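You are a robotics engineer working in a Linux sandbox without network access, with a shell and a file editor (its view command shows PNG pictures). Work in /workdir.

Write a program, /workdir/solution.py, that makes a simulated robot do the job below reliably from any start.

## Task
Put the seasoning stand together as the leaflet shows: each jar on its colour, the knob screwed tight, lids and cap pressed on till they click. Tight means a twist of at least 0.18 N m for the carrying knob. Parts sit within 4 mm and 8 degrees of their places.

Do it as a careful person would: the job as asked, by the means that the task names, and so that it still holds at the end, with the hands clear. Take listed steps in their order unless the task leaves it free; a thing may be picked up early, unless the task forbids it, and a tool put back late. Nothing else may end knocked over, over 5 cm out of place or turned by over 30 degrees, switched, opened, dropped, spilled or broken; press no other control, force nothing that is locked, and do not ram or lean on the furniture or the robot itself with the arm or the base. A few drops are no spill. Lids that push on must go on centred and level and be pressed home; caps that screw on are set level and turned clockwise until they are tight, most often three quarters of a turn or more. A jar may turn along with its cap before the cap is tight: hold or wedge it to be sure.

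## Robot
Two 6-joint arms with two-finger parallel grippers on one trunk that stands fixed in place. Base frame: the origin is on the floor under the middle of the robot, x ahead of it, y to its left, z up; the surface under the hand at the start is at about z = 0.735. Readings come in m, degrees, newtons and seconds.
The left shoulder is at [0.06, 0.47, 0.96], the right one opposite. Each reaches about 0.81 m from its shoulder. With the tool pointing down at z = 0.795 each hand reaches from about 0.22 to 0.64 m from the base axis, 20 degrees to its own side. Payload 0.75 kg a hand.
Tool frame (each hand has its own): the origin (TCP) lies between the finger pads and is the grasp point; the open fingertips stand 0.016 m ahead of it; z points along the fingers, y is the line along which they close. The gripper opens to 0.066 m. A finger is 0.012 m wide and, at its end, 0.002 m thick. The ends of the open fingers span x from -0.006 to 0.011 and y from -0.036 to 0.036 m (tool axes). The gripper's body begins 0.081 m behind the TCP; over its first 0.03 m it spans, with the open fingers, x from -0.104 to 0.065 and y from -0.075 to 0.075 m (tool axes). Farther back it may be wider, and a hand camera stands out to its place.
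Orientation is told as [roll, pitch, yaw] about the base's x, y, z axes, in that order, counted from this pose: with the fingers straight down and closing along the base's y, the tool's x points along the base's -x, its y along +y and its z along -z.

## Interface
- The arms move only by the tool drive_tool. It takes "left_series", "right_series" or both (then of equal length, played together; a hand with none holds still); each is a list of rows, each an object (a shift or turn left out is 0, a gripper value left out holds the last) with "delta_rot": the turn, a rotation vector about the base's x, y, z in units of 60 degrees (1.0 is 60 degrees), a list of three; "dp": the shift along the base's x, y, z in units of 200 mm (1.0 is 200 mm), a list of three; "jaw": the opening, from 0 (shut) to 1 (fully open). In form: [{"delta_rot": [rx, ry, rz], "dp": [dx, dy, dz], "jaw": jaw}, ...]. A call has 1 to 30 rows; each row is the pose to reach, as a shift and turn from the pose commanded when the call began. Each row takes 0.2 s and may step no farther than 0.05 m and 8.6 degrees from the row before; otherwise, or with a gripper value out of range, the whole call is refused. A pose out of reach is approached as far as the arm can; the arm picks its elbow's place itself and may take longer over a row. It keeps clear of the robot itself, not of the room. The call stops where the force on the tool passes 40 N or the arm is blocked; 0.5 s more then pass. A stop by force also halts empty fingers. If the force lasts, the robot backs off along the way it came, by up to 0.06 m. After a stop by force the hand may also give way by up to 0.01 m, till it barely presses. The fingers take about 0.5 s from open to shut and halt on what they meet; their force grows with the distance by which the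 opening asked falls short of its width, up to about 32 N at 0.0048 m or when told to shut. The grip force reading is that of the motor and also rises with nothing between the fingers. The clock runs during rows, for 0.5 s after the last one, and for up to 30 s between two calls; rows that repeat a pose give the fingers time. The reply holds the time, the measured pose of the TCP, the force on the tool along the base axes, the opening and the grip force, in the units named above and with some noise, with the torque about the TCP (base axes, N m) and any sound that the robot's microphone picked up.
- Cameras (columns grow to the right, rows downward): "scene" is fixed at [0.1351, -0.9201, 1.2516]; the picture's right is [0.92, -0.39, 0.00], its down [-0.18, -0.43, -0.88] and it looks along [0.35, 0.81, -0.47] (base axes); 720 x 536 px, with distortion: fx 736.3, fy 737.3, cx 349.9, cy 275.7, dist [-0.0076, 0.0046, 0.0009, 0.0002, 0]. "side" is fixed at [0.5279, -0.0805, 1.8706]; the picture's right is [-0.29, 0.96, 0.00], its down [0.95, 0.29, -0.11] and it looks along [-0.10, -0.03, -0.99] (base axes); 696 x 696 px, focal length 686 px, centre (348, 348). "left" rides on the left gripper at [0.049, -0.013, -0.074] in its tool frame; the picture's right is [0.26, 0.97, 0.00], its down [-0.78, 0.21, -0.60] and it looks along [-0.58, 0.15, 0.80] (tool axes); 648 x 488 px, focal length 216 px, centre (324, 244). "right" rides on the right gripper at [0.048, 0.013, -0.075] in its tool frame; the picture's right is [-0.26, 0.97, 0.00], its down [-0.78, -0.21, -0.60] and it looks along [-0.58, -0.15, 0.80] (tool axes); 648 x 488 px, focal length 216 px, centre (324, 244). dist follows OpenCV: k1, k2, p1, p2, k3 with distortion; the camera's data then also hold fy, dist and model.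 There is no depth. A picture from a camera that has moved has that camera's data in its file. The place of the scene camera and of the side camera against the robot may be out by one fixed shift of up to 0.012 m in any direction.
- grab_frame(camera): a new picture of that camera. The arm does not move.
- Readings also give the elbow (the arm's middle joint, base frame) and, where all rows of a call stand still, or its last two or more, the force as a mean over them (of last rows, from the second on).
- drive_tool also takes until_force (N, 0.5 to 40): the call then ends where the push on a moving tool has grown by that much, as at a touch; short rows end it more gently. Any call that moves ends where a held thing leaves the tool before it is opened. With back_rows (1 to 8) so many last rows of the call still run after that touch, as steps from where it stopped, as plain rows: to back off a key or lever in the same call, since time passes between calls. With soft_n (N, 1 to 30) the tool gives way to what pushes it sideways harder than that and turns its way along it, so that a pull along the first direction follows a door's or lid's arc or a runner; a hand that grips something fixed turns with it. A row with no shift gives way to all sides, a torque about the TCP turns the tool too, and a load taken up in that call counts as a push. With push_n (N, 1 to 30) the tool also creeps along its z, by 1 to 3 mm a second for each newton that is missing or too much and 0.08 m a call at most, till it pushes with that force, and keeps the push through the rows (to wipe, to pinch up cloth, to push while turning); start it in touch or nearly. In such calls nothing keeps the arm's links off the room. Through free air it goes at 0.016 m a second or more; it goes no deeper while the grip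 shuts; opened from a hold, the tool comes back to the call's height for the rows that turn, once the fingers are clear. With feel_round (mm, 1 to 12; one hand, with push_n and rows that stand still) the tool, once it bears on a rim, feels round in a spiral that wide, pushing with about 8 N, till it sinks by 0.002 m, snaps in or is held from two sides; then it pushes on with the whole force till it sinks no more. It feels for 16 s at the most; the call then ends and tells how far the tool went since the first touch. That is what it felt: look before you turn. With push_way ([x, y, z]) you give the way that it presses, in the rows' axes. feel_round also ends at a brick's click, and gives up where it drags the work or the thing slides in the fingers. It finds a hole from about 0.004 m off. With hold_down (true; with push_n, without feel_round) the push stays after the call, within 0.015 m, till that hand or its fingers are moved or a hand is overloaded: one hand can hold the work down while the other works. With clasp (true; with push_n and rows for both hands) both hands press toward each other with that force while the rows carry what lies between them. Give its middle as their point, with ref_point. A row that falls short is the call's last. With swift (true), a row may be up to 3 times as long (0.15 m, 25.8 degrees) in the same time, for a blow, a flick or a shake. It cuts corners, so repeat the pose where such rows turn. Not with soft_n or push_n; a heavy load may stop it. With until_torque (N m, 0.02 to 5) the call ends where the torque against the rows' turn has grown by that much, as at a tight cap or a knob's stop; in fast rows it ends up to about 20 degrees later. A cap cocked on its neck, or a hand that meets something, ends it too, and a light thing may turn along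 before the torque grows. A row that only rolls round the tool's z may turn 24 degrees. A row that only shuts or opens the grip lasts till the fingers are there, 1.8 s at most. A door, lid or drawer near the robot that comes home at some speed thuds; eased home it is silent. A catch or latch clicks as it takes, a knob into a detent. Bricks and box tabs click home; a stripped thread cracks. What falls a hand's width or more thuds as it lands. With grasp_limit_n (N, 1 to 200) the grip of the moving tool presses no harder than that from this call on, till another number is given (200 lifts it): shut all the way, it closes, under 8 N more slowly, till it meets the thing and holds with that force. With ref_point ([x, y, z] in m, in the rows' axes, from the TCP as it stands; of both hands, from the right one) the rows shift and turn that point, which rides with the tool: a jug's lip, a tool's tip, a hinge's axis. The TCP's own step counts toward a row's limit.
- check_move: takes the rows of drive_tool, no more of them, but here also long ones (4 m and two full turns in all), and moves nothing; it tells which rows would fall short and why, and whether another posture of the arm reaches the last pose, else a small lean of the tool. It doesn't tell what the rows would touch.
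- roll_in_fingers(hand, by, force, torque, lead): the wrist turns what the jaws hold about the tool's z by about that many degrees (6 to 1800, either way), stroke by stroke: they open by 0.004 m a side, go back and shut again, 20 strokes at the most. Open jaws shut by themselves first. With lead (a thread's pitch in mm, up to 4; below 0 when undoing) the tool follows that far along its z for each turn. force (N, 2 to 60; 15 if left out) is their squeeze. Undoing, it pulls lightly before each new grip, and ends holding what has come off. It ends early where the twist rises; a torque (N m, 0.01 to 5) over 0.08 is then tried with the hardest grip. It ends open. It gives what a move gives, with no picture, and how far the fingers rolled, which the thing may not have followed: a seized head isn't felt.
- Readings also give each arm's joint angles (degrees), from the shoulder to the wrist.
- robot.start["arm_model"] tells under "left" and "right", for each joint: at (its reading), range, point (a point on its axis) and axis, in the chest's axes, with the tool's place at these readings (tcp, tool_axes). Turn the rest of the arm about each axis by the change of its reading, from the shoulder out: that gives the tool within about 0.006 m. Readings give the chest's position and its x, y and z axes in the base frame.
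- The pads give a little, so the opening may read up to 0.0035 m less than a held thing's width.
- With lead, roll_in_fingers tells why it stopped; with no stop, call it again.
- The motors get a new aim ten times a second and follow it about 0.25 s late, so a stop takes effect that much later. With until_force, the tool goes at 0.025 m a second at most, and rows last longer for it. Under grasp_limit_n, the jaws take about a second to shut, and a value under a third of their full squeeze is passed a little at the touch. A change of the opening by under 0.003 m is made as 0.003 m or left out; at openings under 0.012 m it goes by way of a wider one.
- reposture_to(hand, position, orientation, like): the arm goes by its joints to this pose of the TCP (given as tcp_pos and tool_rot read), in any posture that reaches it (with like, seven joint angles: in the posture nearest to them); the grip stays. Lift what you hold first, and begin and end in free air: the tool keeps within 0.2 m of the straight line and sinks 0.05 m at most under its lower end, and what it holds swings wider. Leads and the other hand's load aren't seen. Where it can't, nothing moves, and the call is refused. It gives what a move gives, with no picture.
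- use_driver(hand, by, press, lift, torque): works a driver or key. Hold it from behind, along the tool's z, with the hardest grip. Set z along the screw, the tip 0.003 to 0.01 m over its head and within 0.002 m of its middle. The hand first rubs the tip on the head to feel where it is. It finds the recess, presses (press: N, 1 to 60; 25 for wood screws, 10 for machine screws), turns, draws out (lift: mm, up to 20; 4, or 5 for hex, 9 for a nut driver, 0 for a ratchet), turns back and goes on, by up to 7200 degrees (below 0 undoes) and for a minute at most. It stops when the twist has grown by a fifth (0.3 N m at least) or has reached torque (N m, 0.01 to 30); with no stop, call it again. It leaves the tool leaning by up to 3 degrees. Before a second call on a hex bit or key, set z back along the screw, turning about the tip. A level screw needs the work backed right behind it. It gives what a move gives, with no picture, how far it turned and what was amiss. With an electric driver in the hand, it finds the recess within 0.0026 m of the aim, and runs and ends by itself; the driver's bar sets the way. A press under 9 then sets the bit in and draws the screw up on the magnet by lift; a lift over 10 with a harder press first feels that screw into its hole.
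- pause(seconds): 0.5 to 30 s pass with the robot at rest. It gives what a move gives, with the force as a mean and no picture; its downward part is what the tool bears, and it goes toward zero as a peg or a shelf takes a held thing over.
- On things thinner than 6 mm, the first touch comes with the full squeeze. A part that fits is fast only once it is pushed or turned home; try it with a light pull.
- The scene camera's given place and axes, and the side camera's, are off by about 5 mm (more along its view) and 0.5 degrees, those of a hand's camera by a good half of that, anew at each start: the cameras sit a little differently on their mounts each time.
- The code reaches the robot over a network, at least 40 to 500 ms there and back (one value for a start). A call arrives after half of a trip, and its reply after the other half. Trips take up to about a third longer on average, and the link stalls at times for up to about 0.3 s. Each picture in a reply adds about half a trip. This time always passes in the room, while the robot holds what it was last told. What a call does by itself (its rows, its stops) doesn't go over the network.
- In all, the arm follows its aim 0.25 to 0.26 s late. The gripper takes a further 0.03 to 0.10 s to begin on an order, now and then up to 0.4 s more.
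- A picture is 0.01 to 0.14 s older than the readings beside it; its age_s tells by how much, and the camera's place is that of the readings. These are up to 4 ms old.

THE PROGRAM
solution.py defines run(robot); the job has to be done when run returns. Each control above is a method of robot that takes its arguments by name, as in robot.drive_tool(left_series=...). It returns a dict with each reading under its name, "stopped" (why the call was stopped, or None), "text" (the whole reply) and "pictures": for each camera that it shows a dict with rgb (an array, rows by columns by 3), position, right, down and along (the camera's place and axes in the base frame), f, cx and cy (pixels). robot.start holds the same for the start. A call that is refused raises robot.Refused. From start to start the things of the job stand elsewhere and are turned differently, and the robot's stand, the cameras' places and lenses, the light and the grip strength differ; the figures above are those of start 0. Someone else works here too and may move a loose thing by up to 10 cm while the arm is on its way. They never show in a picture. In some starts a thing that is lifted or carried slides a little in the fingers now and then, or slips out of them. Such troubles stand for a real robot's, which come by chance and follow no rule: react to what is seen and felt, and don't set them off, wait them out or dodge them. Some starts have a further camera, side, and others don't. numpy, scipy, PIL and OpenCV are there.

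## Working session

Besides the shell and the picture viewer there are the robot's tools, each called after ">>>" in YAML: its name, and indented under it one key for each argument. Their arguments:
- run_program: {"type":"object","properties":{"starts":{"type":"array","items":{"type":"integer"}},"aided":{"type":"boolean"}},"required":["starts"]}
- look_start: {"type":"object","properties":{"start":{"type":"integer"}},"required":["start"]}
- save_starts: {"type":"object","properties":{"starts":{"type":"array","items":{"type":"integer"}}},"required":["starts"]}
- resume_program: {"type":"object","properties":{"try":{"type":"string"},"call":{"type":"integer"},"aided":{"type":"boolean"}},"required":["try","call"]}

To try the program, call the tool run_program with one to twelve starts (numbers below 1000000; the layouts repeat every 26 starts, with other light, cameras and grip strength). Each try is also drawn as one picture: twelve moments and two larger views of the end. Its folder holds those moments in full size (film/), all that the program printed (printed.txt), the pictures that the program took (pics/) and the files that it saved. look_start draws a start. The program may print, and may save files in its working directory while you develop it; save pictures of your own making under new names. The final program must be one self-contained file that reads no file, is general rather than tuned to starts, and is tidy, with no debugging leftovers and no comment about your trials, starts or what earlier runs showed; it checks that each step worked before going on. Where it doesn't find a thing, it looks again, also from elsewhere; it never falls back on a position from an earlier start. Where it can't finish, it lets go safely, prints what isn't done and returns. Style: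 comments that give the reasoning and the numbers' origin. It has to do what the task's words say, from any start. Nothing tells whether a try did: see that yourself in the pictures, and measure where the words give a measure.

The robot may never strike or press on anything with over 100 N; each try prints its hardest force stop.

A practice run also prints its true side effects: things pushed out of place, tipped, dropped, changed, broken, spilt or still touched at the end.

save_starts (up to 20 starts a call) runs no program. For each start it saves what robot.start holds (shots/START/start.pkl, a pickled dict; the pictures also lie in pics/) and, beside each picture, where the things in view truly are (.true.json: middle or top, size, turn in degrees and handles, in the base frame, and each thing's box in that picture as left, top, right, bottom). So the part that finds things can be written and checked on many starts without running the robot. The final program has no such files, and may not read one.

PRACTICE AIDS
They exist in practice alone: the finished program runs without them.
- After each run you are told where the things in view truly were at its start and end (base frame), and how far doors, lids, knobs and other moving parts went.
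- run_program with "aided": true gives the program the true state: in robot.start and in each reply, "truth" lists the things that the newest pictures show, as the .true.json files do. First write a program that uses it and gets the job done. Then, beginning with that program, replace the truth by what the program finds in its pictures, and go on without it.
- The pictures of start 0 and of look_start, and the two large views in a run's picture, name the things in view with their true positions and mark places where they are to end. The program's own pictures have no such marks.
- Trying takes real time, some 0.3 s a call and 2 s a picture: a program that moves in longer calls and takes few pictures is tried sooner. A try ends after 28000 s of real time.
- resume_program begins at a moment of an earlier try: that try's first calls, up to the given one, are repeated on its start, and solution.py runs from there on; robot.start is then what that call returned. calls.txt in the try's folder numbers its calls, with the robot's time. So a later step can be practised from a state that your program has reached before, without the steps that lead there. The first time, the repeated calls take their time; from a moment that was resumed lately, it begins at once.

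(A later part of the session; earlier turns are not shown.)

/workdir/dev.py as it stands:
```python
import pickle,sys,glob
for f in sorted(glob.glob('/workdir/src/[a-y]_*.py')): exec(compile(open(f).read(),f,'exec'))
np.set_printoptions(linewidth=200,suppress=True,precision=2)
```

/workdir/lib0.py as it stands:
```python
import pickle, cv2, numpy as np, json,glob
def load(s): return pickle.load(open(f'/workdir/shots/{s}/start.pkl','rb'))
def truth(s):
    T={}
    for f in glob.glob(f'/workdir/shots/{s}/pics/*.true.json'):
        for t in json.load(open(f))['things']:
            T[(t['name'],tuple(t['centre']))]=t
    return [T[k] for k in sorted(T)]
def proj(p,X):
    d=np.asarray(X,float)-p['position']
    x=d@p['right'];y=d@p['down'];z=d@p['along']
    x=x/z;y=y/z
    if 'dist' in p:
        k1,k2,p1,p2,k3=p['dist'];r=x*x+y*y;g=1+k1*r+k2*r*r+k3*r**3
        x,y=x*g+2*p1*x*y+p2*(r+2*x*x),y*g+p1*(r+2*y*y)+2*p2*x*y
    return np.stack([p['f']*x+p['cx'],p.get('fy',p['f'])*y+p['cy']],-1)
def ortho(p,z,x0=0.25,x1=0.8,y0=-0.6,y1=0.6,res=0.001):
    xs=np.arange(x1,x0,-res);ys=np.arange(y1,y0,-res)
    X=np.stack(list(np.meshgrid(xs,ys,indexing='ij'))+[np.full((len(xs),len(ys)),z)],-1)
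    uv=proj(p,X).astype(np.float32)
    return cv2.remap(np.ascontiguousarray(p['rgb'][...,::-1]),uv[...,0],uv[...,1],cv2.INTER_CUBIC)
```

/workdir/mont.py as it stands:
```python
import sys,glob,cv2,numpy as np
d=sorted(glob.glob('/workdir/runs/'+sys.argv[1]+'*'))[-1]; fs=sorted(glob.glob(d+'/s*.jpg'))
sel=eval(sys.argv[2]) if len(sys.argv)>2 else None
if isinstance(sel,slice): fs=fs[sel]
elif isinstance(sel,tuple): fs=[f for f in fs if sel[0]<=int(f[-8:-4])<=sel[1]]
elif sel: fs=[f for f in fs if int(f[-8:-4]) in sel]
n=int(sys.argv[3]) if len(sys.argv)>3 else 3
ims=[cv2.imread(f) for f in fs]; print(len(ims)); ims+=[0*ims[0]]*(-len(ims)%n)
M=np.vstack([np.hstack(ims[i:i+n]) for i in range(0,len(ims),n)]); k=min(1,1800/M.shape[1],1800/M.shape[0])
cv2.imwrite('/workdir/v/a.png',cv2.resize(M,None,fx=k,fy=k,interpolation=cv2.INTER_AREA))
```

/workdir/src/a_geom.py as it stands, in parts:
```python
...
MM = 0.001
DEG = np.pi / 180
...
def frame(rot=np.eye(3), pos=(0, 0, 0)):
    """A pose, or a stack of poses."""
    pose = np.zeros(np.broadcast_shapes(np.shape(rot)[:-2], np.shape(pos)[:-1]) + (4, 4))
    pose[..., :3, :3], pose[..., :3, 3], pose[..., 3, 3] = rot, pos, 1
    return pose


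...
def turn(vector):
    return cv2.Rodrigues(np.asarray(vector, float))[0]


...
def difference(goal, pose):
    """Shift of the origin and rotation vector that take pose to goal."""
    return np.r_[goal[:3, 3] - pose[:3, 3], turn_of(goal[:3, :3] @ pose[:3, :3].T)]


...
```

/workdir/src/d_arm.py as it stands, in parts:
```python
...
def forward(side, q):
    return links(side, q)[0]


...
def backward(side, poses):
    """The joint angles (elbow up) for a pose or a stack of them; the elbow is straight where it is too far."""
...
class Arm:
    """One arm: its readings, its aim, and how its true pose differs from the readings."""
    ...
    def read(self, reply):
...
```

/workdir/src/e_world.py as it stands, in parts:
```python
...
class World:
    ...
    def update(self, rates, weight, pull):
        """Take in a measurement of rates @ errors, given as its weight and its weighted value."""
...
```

>>> resume_program:
  try: "012_start1"
  call: 233
  aided: true

```text
start 1: the program ran to its end; ended at 884 s after 382 calls; force stops 1, the hardest at 40 N; side effects: sn chilli is still touched; picture: runs/013_start1/film.png
truly, at the start (base frame, m): bamboo spacer middle [0.362, -0.197, 0.75], turned -116.0 degrees; bamboo guard plate middle [0.595, 0.229, 0.763], turned -90.0 degrees; chilli jar middle [0.364, -0.262, 0.77], turned 75.0 degrees; sugar jar middle [0.443, -0.444, 0.78], turned -144.0 degrees; peanut jar middle [0.528, -0.311, 0.78], turned -90.0 degrees; pickle jar middle [0.543, -0.403, 0.78], turned -154.0 degrees; bamboo spoon middle [0.445, 0.319, 0.796], turned -90.0 degrees; bamboo spoon middle [0.445, 0.259, 0.796], turned -90.0 degrees; bamboo spoon middle [0.445, 0.199, 0.796], turned -90.0 degrees; bamboo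 spoon middle [0.445, 0.139, 0.796], turned -90.0 degrees; toothpick pot middle [0.66, 0.057, 0.78], turned -99.0 degrees; carrying knob middle [0.51, -0.231, 0.79], turned -90.0 degrees; jar lid middle [0.643, -0.126, 0.757], turned 10.0 degrees; jar lid middle [0.624, -0.234, 0.757], turned -157.0 degrees; jar lid middle [0.625, -0.311, 0.757], turned -90.0 degrees; jar lid middle [0.634, -0.454, 0.757], turned -115.0 degrees
truly, at the end (base frame, m): bamboo spacer middle [0.321, -0.27, 0.775], turned -157.0 degrees; bamboo guard plate middle [0.32, -0.269, 0.792], turned -88.0 degrees; chilli jar middle [0.284, -0.216, 0.788], turned -153.0 degrees; sugar jar middle [0.443, -0.444, 0.78], turned -145.0 degrees; peanut jar middle [0.356, -0.213, 0.787], turned -46.0 degrees; pickle jar middle [0.355, -0.326, 0.787], turned -94.0 degrees; bamboo spoon middle [0.445, 0.319, 0.796], turned -90.0 degrees; bamboo spoon middle [0.445, 0.259, 0.796], turned -90.0 degrees; bamboo spoon middle [0.445, 0.199, 0.796], turned -90.0 degrees; bamboo spoon middle [0.445, 0.139, 0.796], turned -90.0 degrees; toothpick pot middle [0.66, 0.057, 0.78], turned -99.0 degrees; carrying knob middle [0.317, -0.27, 0.839], turned -87.0 degrees; jar lid middle [0.643, -0.126, 0.757], turned 10.0 degrees; jar lid middle [0.624, -0.234, 0.757], turned -157.0 degrees; jar lid middle [0.625, -0.311, 0.757], turned -90.0 degrees; jar lid middle [0.634, -0.454, 0.757], turned -115.0 degrees
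can: row 3 (row 3: joint 2 at its end (1 is at the shoulder); short by 0.005 m and 1.0 degrees)
   peck 4 528 17 [-2.9  2.1  2.2] [-2.   4.7  0.5] [1.  1.6 1.5] [-3.9  3.5]
   [538] > right hand out of reach, approached as far as the arm can: row 1 (row 1: joint 2 at its end (1 is at the shoulder); short by 0.009 m and 0.0 degrees)
   peck 5 546 17 [-0.7 -0.9  2.4] [-5.4 -1.   0.7] [-4.4 -1.   2.4] [-1.1  0.8]
   peck 6 564 17 [ 7.  -2.3  6.4] [ 7.6 -1.4  6.1] [ 5.9 -2.9  5.4] [ 1.8 -0.8]
   peck 7 582 17 [ 3.6 -1.8  5.1] [ 4.  -0.9  5.2] [ 5.4 -2.1  5.1] [-1.2  0.3]
   peck 8 600 17 [-3.3  0.6  5. ] [-2.6  1.7  4.7] [0.6 0.8 5.1] [-3.6 -1.2]
   [613] STOP stopped in row 9 (right hand): the force on the tool passed its limit at 40 N (the readings are from after the stop); the commanded pose is now the measured one
Traceback (most recent call last):
  File "solution.py", line 1400, in run
    try: main(R)
         ~~~~^^^
  File "solution.py", line 1426, in main
    job(W,named(W,n),through(W,WELLS[n],4),4*MM)
    ~~~^^^^^^^^^^^^^^^^^^^^^^^^^^^^^^^^^^^^^^^^^
  File "solution.py", line 1409, in job
    for on,p in m.to.mouths: c.enter(on,p)
                             ~~~~~~~^^^^^^
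  File "solution.py", line 1228, in enter
    self.sink(apply(on.pose, point) + aside - 4 * MM * UP)
    ~~~~~~~~~^^^^^^^^^^^^^^^^^^^^^^^^^^^^^^^^^^^^^^^^^^^^^
  File "solution.py", line 1206, in sink
    inch(self.arm, self.tool(foot), self.thing.place[:3, 3], np.array([0.5, 0.5, 1.5]) * MM, 2.5 * MM, touching=True)
    ~~~~^^^^^^^^^^^^^^^^^^^^^^^^^^^^^^^^^^^^^^^^^^^^^^^^^^^^^^^^^^^^^^^^^^^^^^^^^^^^^^^^^^^^^^^^^^^^^^^^^^^^^^^^^^^^^
  File "solution.py", line 941, in inch
    return arm.follow([arm.q + step * k / count for k in range(1, count + 1)], **options)
           ~~~~~~~~~~^^^^^^^^^^^^^^^^^^^^^^^^^^^^^^^^^^^^^^^^^^^^^^^^^^^^^^^^^^^^^^^^^^^^
  File "solution.py", line 660, in follow
    stopped = self.drive(aims, **options)
  File "solution.py", line 645, in drive
    self.read(self.robot.drive_tool(**{self.side + "_series": rows}, **options))
              ~~~~~~~~~~~~~~~~~~~~~^^^^^^^^^^^^^^^^^^^^^^^^^^^^^^^^^^^^^^^^^^^^
  File "solution.py", line 1341, in call
    out=getattr(s.r,k)(**kw); s.n+=1
Refused: row 1 steps farther than a row can; nothing moved

calls 614 real 961 cpu 15
```

```bash
cd /workdir && export OMP_NUM_THREADS=1 OPENBLAS_NUM_THREADS=1 && grep -v "out of reach" runs/013_start1/printed.txt | cut -c1-170 | head -52; grep -c "out of reach" runs/013_start1/printed.txt; grep "out of reach" runs/013_start1/printed.txt | head -3 | cut -c1-200
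```

```text
   [241] STOP stopped in row 4 (right hand): the torque grew by the amount asked; the commanded pose is now the measured one
   stroke 241 went 8 Mz -0.25 [-5.9 -5.9  1.1] knob foot [ 0.3 -0.5 53.9] tilt [0.2 0.6] | yaw -0.2 | base foot [-0.6  2.4  0. ] tilt [0. 0.] yaw -8.2
   [248] STOP stopped in row 25 (right hand): the torque grew by the amount asked; the commanded pose is now the measured one
   stroke 248 went 67 Mz -0.33 [5.1 6.5 2.9] knob foot [ 0.1 -0.5 53.9] tilt [0.3 0.6] | yaw -0.2 | base foot [-0.9  2.9  0. ] tilt [0. 0.] yaw -9.0
   [253] STOP stopped in row 3 (right hand): the torque grew by the amount asked; the commanded pose is now the measured one
   stroke 253 went 1 Mz -0.41 [-10.4  -8.6  -1.8] knob foot [ 0.1 -0.7 54. ] tilt [0.2 0.6] | yaw -0.1 | base foot [-2.6  1.3  0. ] tilt [0. 0.] yaw -7.6
== saved knob at call 256
256 peanut: right at[ 0.  0. 58.] pitch 7 q[20. 34. 89. -3. 49.  6.] op 66 cost 4.7 to [335. -60. 735.] z1.0
  held 265 foot [10.3  0.  66.4] axis [ -7.1  -0.3 -82.9] 0.0485
  done 271 peanut foot [-140.   -28.    -9.6] tilt [0.7 0.9] | base foot [-2.   2.3  0. ] tilt [0. 0.] yaw -7.6
271 peanut: left at[ 0.  0. 58.] pitch 28 q[-62.  43.  80.   0.  29.  -4.] op 66 cost 3.0 to [521.  -3. 759.] z1.0
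  held 281 foot [30.6  0.4 59.5] axis [-28.4  -0.3 -61.6] 0.0488
   peck 0 300 17 [-1.   0.3  3.4] [-1.   0.9 -3.1] [-1.1 -0.  -2.8] [ 0.1 -1.2]
   peck 0 317 17 [-1.6 -0.   2.8] [-0.9  2.  -6.1] [-0.5  0.4 -6. ] [-1.9  1.3]
  done 321 peanut foot [34.8 54.2  7.5] tilt [0.2 1.2] | base foot [-2.6  3.1  0. ] tilt [0. 0.] yaw -7.5
321 pickle: right at[ 0.  0. 58.] pitch 14 q[ 8. 30. 98.  1. 37. -8.] op 66 cost 2.1 to [ 506. -113.  759.] z1.0
  held 331 foot [17.   0.2 65.5] axis [-14.   -0.2 -76. ] 0.0485
   peck 0 349 16 [-0.2  0.5  3.5] [ 0.5  1.1 -3.7] [ 0.5  0.5 -4. ] [-0.8  1.1]
   peck 0 364 15 [-1.3 -0.9  2.3] [-1.6 -0.9 -0.9] [-2.9 -0.  -0.8] [ 0.5 -0.9]
   peck 1 368 3 [ 0.  -0.   3.8] [ 0.   0.5 -4.7] [-1.5  0.  -4.8] [ 0.4 -0.2]
  done 372 pickle foot [ 33.9 -55.2   9.4] tilt [ 0.5 -1.5] | base foot [-3.4  1.9  0. ] tilt [0. 0.] yaw -7.6
372 chilli: right at[ 0.  0. 58.] pitch -21 q[34. 33. 97. -1. 71.  4.] op 66 cost 3.3 to [450.   6. 759.] z1.0
  held 382 foot [-17.5  -1.2  63. ] axis [ 17.4   0.5 -72.6] 0.049
   peck 0 402 17 [ 0.5 -5.9  0.5] [ 1.1 -4.2  0.4] [-0.7 -5.   0.8] [ 2.3 -0. ]
   peck 1 420 17 [-2.6 -2.5  0.9] [-1.7  0.4 -0.4] [ 0.3 -1.6  1.3] [ 0.3 -0.1]
   peck 2 438 17 [-1.1  0.5  1.3] [ -9.4   3.4 -21.1] [-10.4   2.7 -20.2] [ 0.1 -0.3]
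   peck 0 456 18 [-6.5  2.5 -1. ] [-5.5  3.6 -1.6] [-6.9  3.4 -1.7] [0.6 0.2]
   peck 1 474 17 [-0.8  0.   2.1] [-0.7  2.4  1.2] [-1.8  1.2  1. ] [-0.7  0.9]
   peck 2 492 17 [-0.6  0.3  1.9] [-0.5  1.7  1.6] [-1.   0.8  1.7] [-0.7  1. ]
   peck 3 510 17 [ 12.6 -14.3   1.1] [ 13.2 -12.7   0.4] [ 15.3 -14.1   1.2] [-3.9 -0.3]
   peck 4 528 17 [-2.9  2.1  2.2] [-2.   4.7  0.5] [1.  1.6 1.5] [-3.9  3.5]
   peck 5 546 17 [-0.7 -0.9  2.4] [-5.4 -1.   0.7] [-4.4 -1.   2.4] [-1.1  0.8]
   peck 6 564 17 [ 7.  -2.3  6.4] [ 7.6 -1.4  6.1] [ 5.9 -2.9  5.4] [ 1.8 -0.8]
   peck 7 582 17 [ 3.6 -1.8  5.1] [ 4.  -0.9  5.2] [ 5.4 -2.1  5.1] [-1.2  0.3]
   peck 8 600 17 [-3.3  0.6  5. ] [-2.6  1.7  4.7] [0.6 0.8 5.1] [-3.6 -1.2]
   [613] STOP stopped in row 9 (right hand): the force on the tool passed its limit at 40 N (the readings are from after the stop); the commanded pose is now the measured
Traceback (most recent call last):
  File "solution.py", line 1400, in run
    try: main(R)
         ~~~~^^^
  File "solution.py", line 1426, in main
    job(W,named(W,n),through(W,WELLS[n],4),4*MM)
    ~~~^^^^^^^^^^^^^^^^^^^^^^^^^^^^^^^^^^^^^^^^^
  File "solution.py", line 1409, in job
    for on,p in m.to.mouths: c.enter(on,p)
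                             ~~~~~~~^^^^^^
  File "solution.py", line 1228, in enter
    self.sink(apply(on.pose, point) + aside - 4 * MM * UP)
    ~~~~~~~~~^^^^^^^^^^^^^^^^^^^^^^^^^^^^^^^^^^^^^^^^^^^^^
  File "solution.py", line 1206, in sink
    inch(self.arm, self.tool(foot), self.thing.place[:3, 3], np.array([0.5, 0.5, 1.5]) * MM, 2.5 * MM, touching=True)
    ~~~~^^^^^^^^^^^^^^^^^^^^^^^^^^^^^^^^^^^^^^^^^^^^^^^^^^^^^^^^^^^^^^^^^^^^^^^^^^^^^^^^^^^^^^^^^^^^^^^^^^^^^^^^^^^^^
2
   [513] > right hand out of reach, approached as far as the arm can: row 3 (row 3: joint 2 at its end (1 is at the shoulder); short by 0.005 m and 1.0 degrees)
   [538] > right hand out of reach, approached as far as the arm can: row 1 (row 1: joint 2 at its end (1 is at the shoulder); short by 0.009 m and 0.0 degrees)
```

```bash
cd /workdir && export OMP_NUM_THREADS=1 OPENBLAS_NUM_THREADS=1 && python mont.py 013_start1 "(378,420)" 3 && cat > an8.py <<'E'
from dev import *
import lib0
def chain(runs,side,s):
    L={}
    for run in runs: L.update({l[0]:l for l in pickle.load(open(f'/workdir/runs/{run}/log.pkl','rb'))})
    class R: start=lib0.load(s)
    a=Arm(R,side); cmd=forward(side,a.q); out=[]
    for n,k,kw,o in [L[n] for n in sorted(L)]:
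        if k=='drive_tool' and side+'_series' in kw:
            rows=kw[side+'_series']; q0=a.q; c0=backward(side,cmd); r=rows[-1]
            a.read(o); new=frame(turn(np.array(r['delta_rot'])*60*DEG)@cmd[:3,:3],cmd[:3,3]+np.array(r['dp'])*0.2)
            out.append((n,len(rows),q0,a.q,c0,backward(side,new),a.force,o['stopped'],forward(side,a.q)[:3,3])); cmd=forward(side,a.q) if o['stopped'] else new
    return out
if __name__=='__main__':
    runs,side,s=sys.argv[1].split(','),sys.argv[2],int(sys.argv[3]); lo,hi=map(int,sys.argv[4:6]); np.set_printoptions(precision=1)
    for n,k,q0,q1,c0,c1,f,st,p in chain(runs,side,s):
        if lo<=n<=hi: print('%3d %2d dcmd'%(n,k),(c1-c0)[:3]/DEG,'dq',(q1-q0)[:3]/DEG,'lag',(c1-q1)/DEG,f.round(),p/MM)
E
python an8.py 011_start1,012_start1,013_start1 right 1 380 410
```

```text
11
380  2 dcmd [0. 0. 0.] dq [-0. -0. -0.] lag [-1.   0.1  0.2  1.1 -1.  -0.2] [ 4.  3. -0.] [ 369.8 -259.5  801.8]
381  4 dcmd [-0.1 -2.9 -1.1] dq [ 0.  -2.5 -1. ] lag [-1.1 -0.4  0.1  1.1 -1.  -0.1] [-0. -0. -6.] [ 371.1 -259.3  825.1]
383 30 dcmd [ 22.6  18.2 -65.4] dq [ 20.9  26.6 -82.9] lag [ 0.7 -8.8 17.6 -1.6 -9.7  4. ] [-3. -5. -2.] [436.8 -15.  988.2]
384  5 dcmd [ 0.  12.5  0. ] dq [0.1 9.  6.3] lag [ 0.6 -5.3 11.2 -2.1 -7.   3.8] [ -6. -10.  -0.] [453.2  11.2 863.8]
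386  2 dcmd [ 2.  -2.4  0.5] dq [ 1.8 -2.3  2.9] lag [ 0.8 -5.4  8.8 -2.3 -5.1  4.2] [ 8. 12. -3.] [448.6  12.8 877.2]
387  2 dcmd [-0.4  1.8  2.8] dq [ 0.3 -2.2  5.9] lag [ 0.1 -1.3  5.7 -1.4 -2.5  3.4] [ 8. 14.  9.] [444.5  11.  869.2]
388  1 dcmd [ 0.3 -2.1  5.9] dq [ 0.  -3.4  6.5] lag [ 0.4 -0.1  5.  -1.6 -1.5  3.2] [10. 14. 14.] [441.3   5.  869.7]
389  2 dcmd [ 0.  -3.4  6.5] dq [-0.3 -3.8  7.3] lag [ 0.8  0.3  4.3 -1.1 -1.5  3. ] [10. 13. 14.] [439.1  -7.  870.1]
391  4 dcmd [-0.3  1.  -0.6] dq [-0.2 -0.2  0.1] lag [ 0.7  1.6  3.6 -0.6 -3.2  2.8] [-5. -9. 20.] [435.7 -15.9 870.8]
392  6 dcmd [-0.2  3.  -6.6] dq [-0.3  4.3 -8.1] lag [ 0.7  0.3  5.  -0.7 -4.1  3.2] [ -9. -13.  17.] [446.2   2.4 868.3]
393  2 dcmd [ 0.8 -0.9  0.3] dq [ 0.2 -0.4  1. ] lag [ 1.3 -0.2  4.3 -1.2 -3.5  3.6] [ 3.  2. 13.] [447.6   5.5 868.5]
394  2 dcmd [ 0.6 -0.4  1. ] dq [ 0.2 -0.7  1.6] lag [ 1.7  0.1  3.8 -1.1 -2.9  3.4] [ 1. -1. 12.] [447.4   5.8 868.6]
396  2 dcmd [ 0.5 -0.8  1.8] dq [ 0.2 -0.6  1.3] lag [ 2.  -0.2  4.2 -1.3 -3.   3.8] [-3. -9. 10.] [446.8   6.1 868.5]
397  2 dcmd [-0.6 -1.8  1.1] dq [-0.2 -0.8  1.4] lag [ 1.6 -1.2  4.  -0.7 -2.7  3.5] [10.  9.  7.] [446.5   5.8 868.6]
398  1 dcmd [0.8 0.8 1.4] dq [ 0.2 -0.8  1.8] lag [ 2.2  0.5  3.5 -1.3 -2.   3.9] [ 7.  5. 16.] [446.2   5.6 868.7]
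399  3 dcmd [-0.6  3.2 -5.1] dq [-0.   2.8 -5.5] lag [ 1.7  0.9  4.  -0.1 -2.2  3.3] [-2. -9. 15.] [446.8   7.2 868.1]
401  3 dcmd [0.  0.2 0.9] dq [-0.  -0.3  0.6] lag [ 1.7  1.3  4.3  0.  -3.1  3.9] [ 3. -2. 21.] [446.8   7.3 867.9]
403  1 dcmd [ 1.3 -3.2  1.8] dq [ 0.8 -1.1  2.5] lag [ 2.2 -0.7  3.6 -1.  -2.   3.5] [10. 10.  7.] [444.    8.4 868.5]
404  1 dcmd [-0.5  0.5  1.1] dq [ 0.  -0.6  1.2] lag [ 1.6  0.4  3.4 -0.3 -2.3  3.3] [ 5.  7. 13.] [443.6   8.4 868.6]
405  1 dcmd [ 0.  -0.6  1.2] dq [-0.  -0.3  0.6] lag [ 1.7  0.1  4.  -0.5 -2.6  3.9] [ 9.  8. 12.] [443.4   8.4 868.6]
406  1 dcmd [-0.  -0.3  0.6] dq [-0.1 -0.7  1.4] lag [ 1.7  0.5  3.3 -0.6 -2.1  3.8] [ 4.  2. 14.] [443.    8.1 868.7]
407  1 dcmd [-0.1 -0.7  1.4] dq [ 0.  -0.4  0.7] lag [ 1.6  0.1  3.9 -0.6 -2.4  4. ] [ 8.  7. 13.] [442.7   8.2 868.8]
409  1 dcmd [ 0.  -0.5  1. ] dq [-0.1 -0.4  0.8] lag [ 1.7  0.1  4.1 -0.4 -2.7  3.9] [ 8.  7. 14.] [442.6   7.9 868.9]
410  1 dcmd [-0.1 -0.3  0.5] dq [-0.1 -0.6  1. ] lag [ 1.8  0.3  3.6 -0.5 -2.4  3.6] [ 6.  5. 14.] [442.4   7.5 868.9]
```

View /workdir/v/a.png

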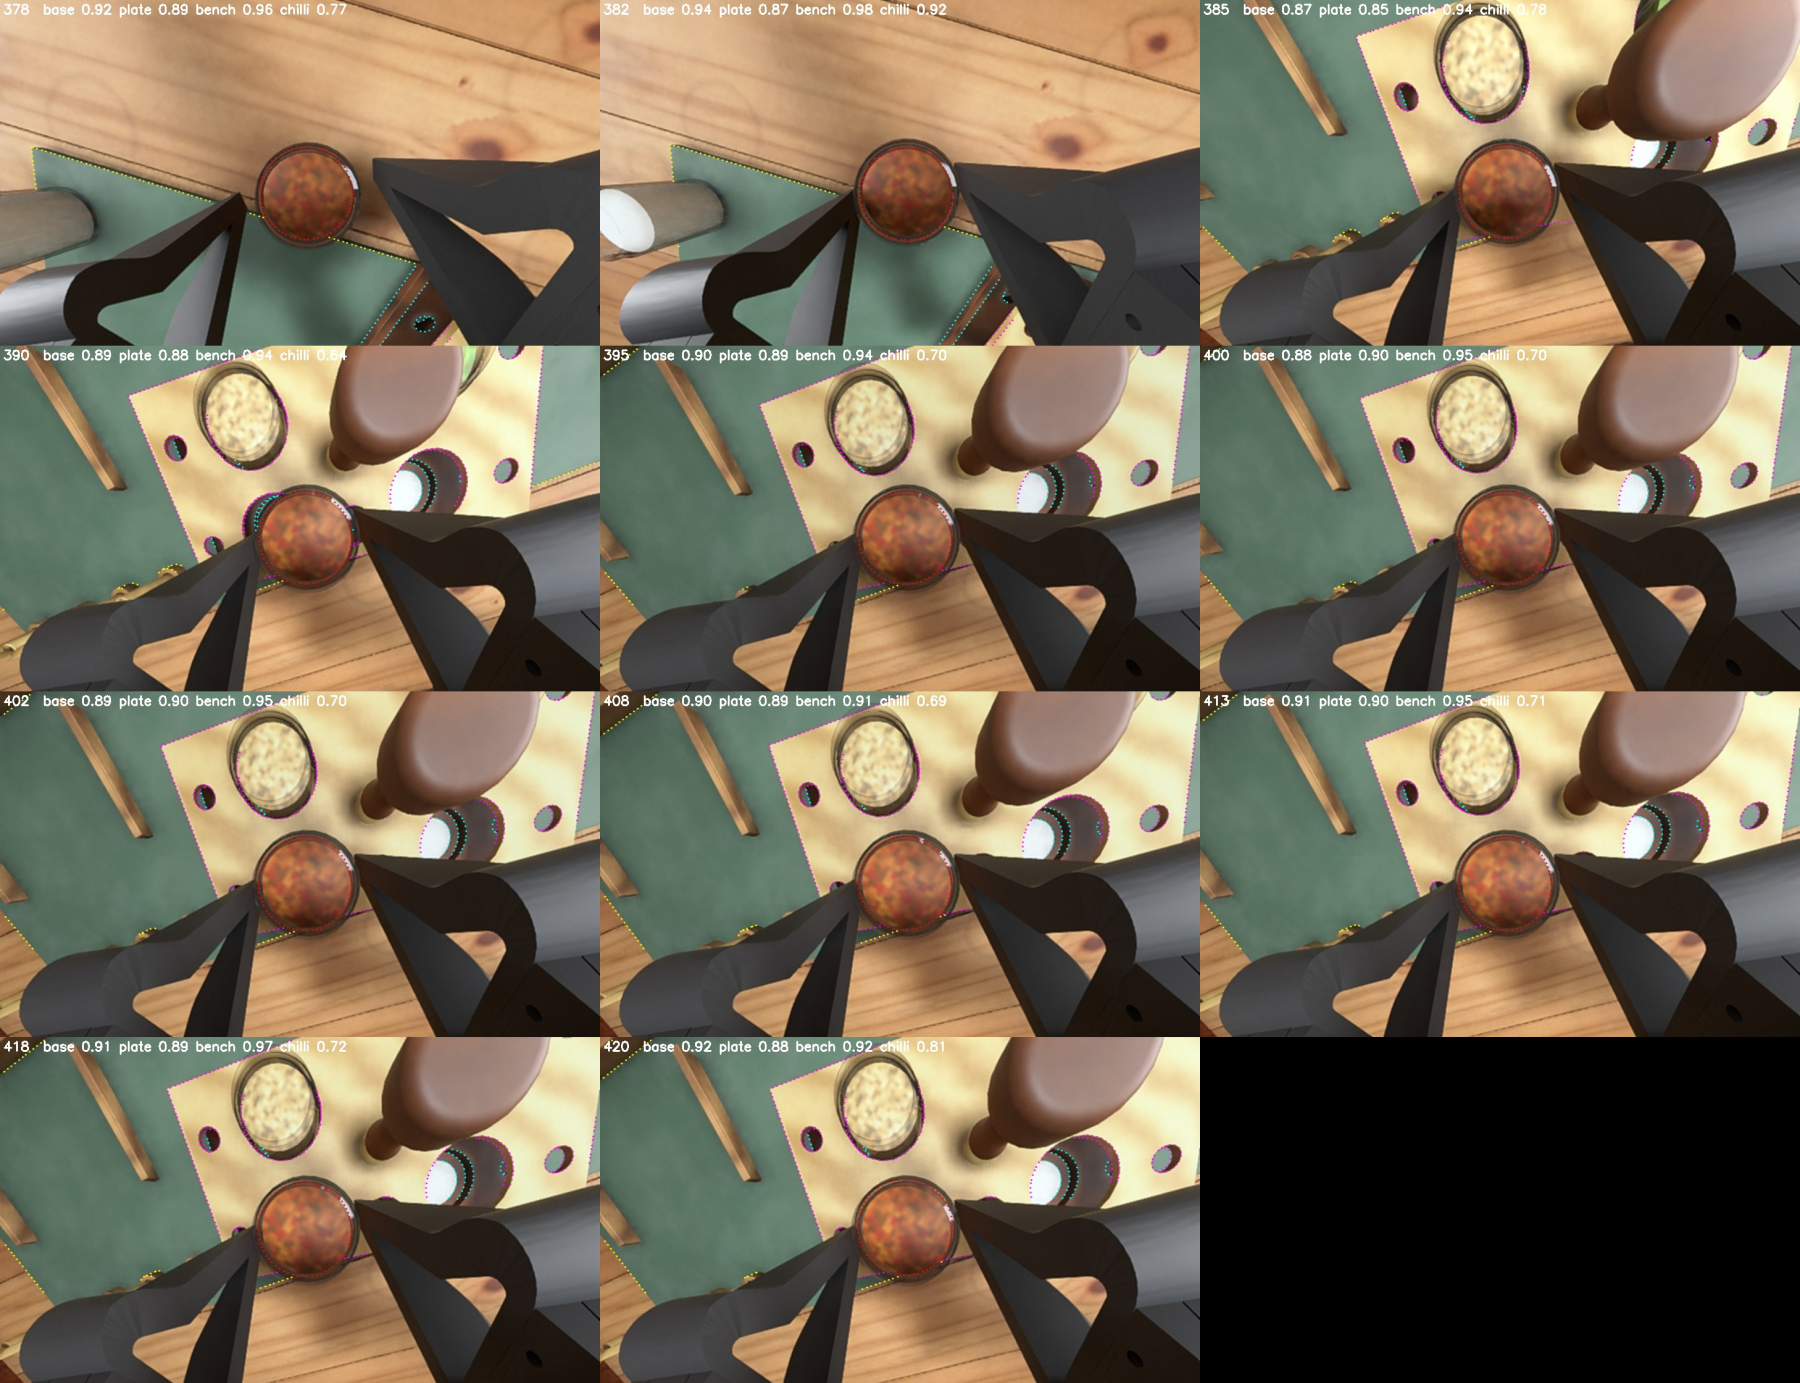

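```bash
cd /workdir && export OMP_NUM_THREADS=1 OPENBLAS_NUM_THREADS=1 && cat > an10.py <<'E'
from an8 import *
np.set_printoptions(precision=2)
for runs,side,s in ((['011_start1','012_start1'],'right',1),(['011_start9'],'right',9),(['010_start9'],'left',9),(['011_start1','012_start1','013_start1'],'left',1)):
    C=chain(runs,side,s); print(runs,side)
    off=np.array([difference(forward(side,c[5]),forward(side,c[3])) for c in C])/np.r_[[MM]*3,[DEG]*3]
    for i in range(0,len(C),max(1,len(C)//9)): print(' ',C[i][0],off[max(0,i-2):i+3].mean(0).round(1))
    # rotation offset about the horizontal axis across / along the arm, on small moves
    d=np.array([(b[5]-b[3])-(a[5]-a[3]) for a,b in zip(C,C[1:])])/DEG; small=np.array([c[1]<=2 and np.abs(c[5]-c[4]).max()>1e-4 and np.abs(c[5]-c[4]).max()<3*DEG for c in C[1:]])
    both=small[1:]&small[:-1]; print('  sd',d[small].std(0),'n',both.sum(),'lag1 corr',(d[1:][both]*d[:-1][both]).mean(0)/d[small].var(0))
E
python an10.py
```

```text
['011_start1', '012_start1'] right
  1 [ 0.9  0.8  0.8  0.1 -0.3 -0.1]
  65 [ 5.1  3.7  8.4  0.5 -1.2 -0.3]
  95 [ 2.4  3.3  9.6  0.6 -1.2 -0.1]
  120 [ 2.9  3.1  8.1  0.3 -1.1 -0.2]
  146 [ 1.5  3.4  7.8  0.6 -1.1 -0.1]
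  172 [ 2.7  3.3  5.9  0.7 -0.8 -0.1]
  198 [ 2.6  2.9  7.5  0.6 -1.2 -0.1]
  221 [ 2.9  4.1  7.3  0.7 -0.9 -0.1]
  246 [  0.2   0.4   1.    0.6  -0.4 -13.4]
  271 [-0.2  0.2 -0.1 -0.3 -0.3 -0.5]
  sd [0.18 0.63 0.44 0.2  0.31 0.31] n 24 lag1 corr [ 0.02 -0.23 -0.26 -0.41 -0.45 -0.07]
['011_start9'] right
  1 [ 1.4  0.9  0.5 -0.1 -0.2 -0.1]
  18 [ 5.7  3.   4.3 -0.1 -1.  -0.2]
  29 [ 3.   0.7  2.8 -0.3 -0.5 -0.2]
  65 [ 3.8  2.4  6.6 -0.  -1.  -0.4]
  75 [ 3.6  1.3  8.8  0.2 -1.  -0.2]
  85 [ 2.7  2.2  4.6  0.  -0.6 -0.3]
  95 [ 2.8  3.7  6.3  0.3 -1.1 -0. ]
  103 [ 3.3  2.6  5.5  0.2 -1.  -0.1]
  112 [ 2.7  3.3  5.1  0.3 -0.7 -0.1]
  121 [ 2.3  3.8  4.7  0.2 -0.8 -0. ]
  129 [ 3.5  1.6  9.7  0.3 -1.9 -0.6]
  sd [0.14 0.63 0.36 0.23 0.19 0.25] n 8 lag1 corr [ 0.05 -0.32 -0.19  0.01 -0.58 -0.08]
['010_start9'] left
  2 [ 1.4  1.9 -0.7  0.3 -0.7  0.4]
  37 [ 31.6 -31.9 -32.3   0.2  -2.3  -0.3]
  43 [ 4.2 -1.9  6.9 -0.5 -0.2  1.3]
  47 [ 3.1 -3.8  9.8 -1.  -0.3  0.8]
  53 [ 1.9 -3.4 14.  -1.3  0.   1.1]
  58 [ 2.5 -3.6 17.5 -1.8 -0.2  1.3]
  63 [ 2.  -3.9 11.4 -1.5  0.1  1. ]
  68 [ 2.1 -4.  16.1 -1.7 -0.1  1. ]
  75 [ 1.6 -2.8 10.1 -1.2  0.1  1.2]
  81 [-1.2 -2.6  9.1 -1.1  0.2  0.9]
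  sd [0.14 0.57 0.47 0.15 0.44 0.33] n 17 lag1 corr [-0.37 -0.35  0.24  0.03 -0.22 -0.16]
['011_start1', '012_start1', '013_start1'] left
  2 [ 1.1  2.1 -1.5  0.3 -0.6  0.3]
  38 [ 6.6 -1.5  1.7  0.6 -0.9  0.3]
  46 [ 1.9 -2.7  2.4 -0.2 -0.2  0.4]
  55 [ 0.  -4.8  0.9 -0.2 -0.6 -0.1]
  282 [ 0.4 -6.8  8.  -0.7 -1.9  0.2]
  290 [ 0.  -5.7 16.1 -0.7 -2.7  0.1]
  297 [-0.1 -5.8 16.1 -0.8 -2.5  0.4]
  306 [ 0.4 -6.2 13.4 -0.7 -2.4  0.3]
  313 [-0.  -6.1 11.6 -0.5 -2.2  0.3]
  322 [ 0.6 -1.2  3.7  0.1 -1.3  0.6]
  sd [0.12 1.01 0.54 0.24 0.5  0.33] n 24 lag1 corr [-0.18 -0.62 -0.68 -0.23 -0.54  0.01]
```

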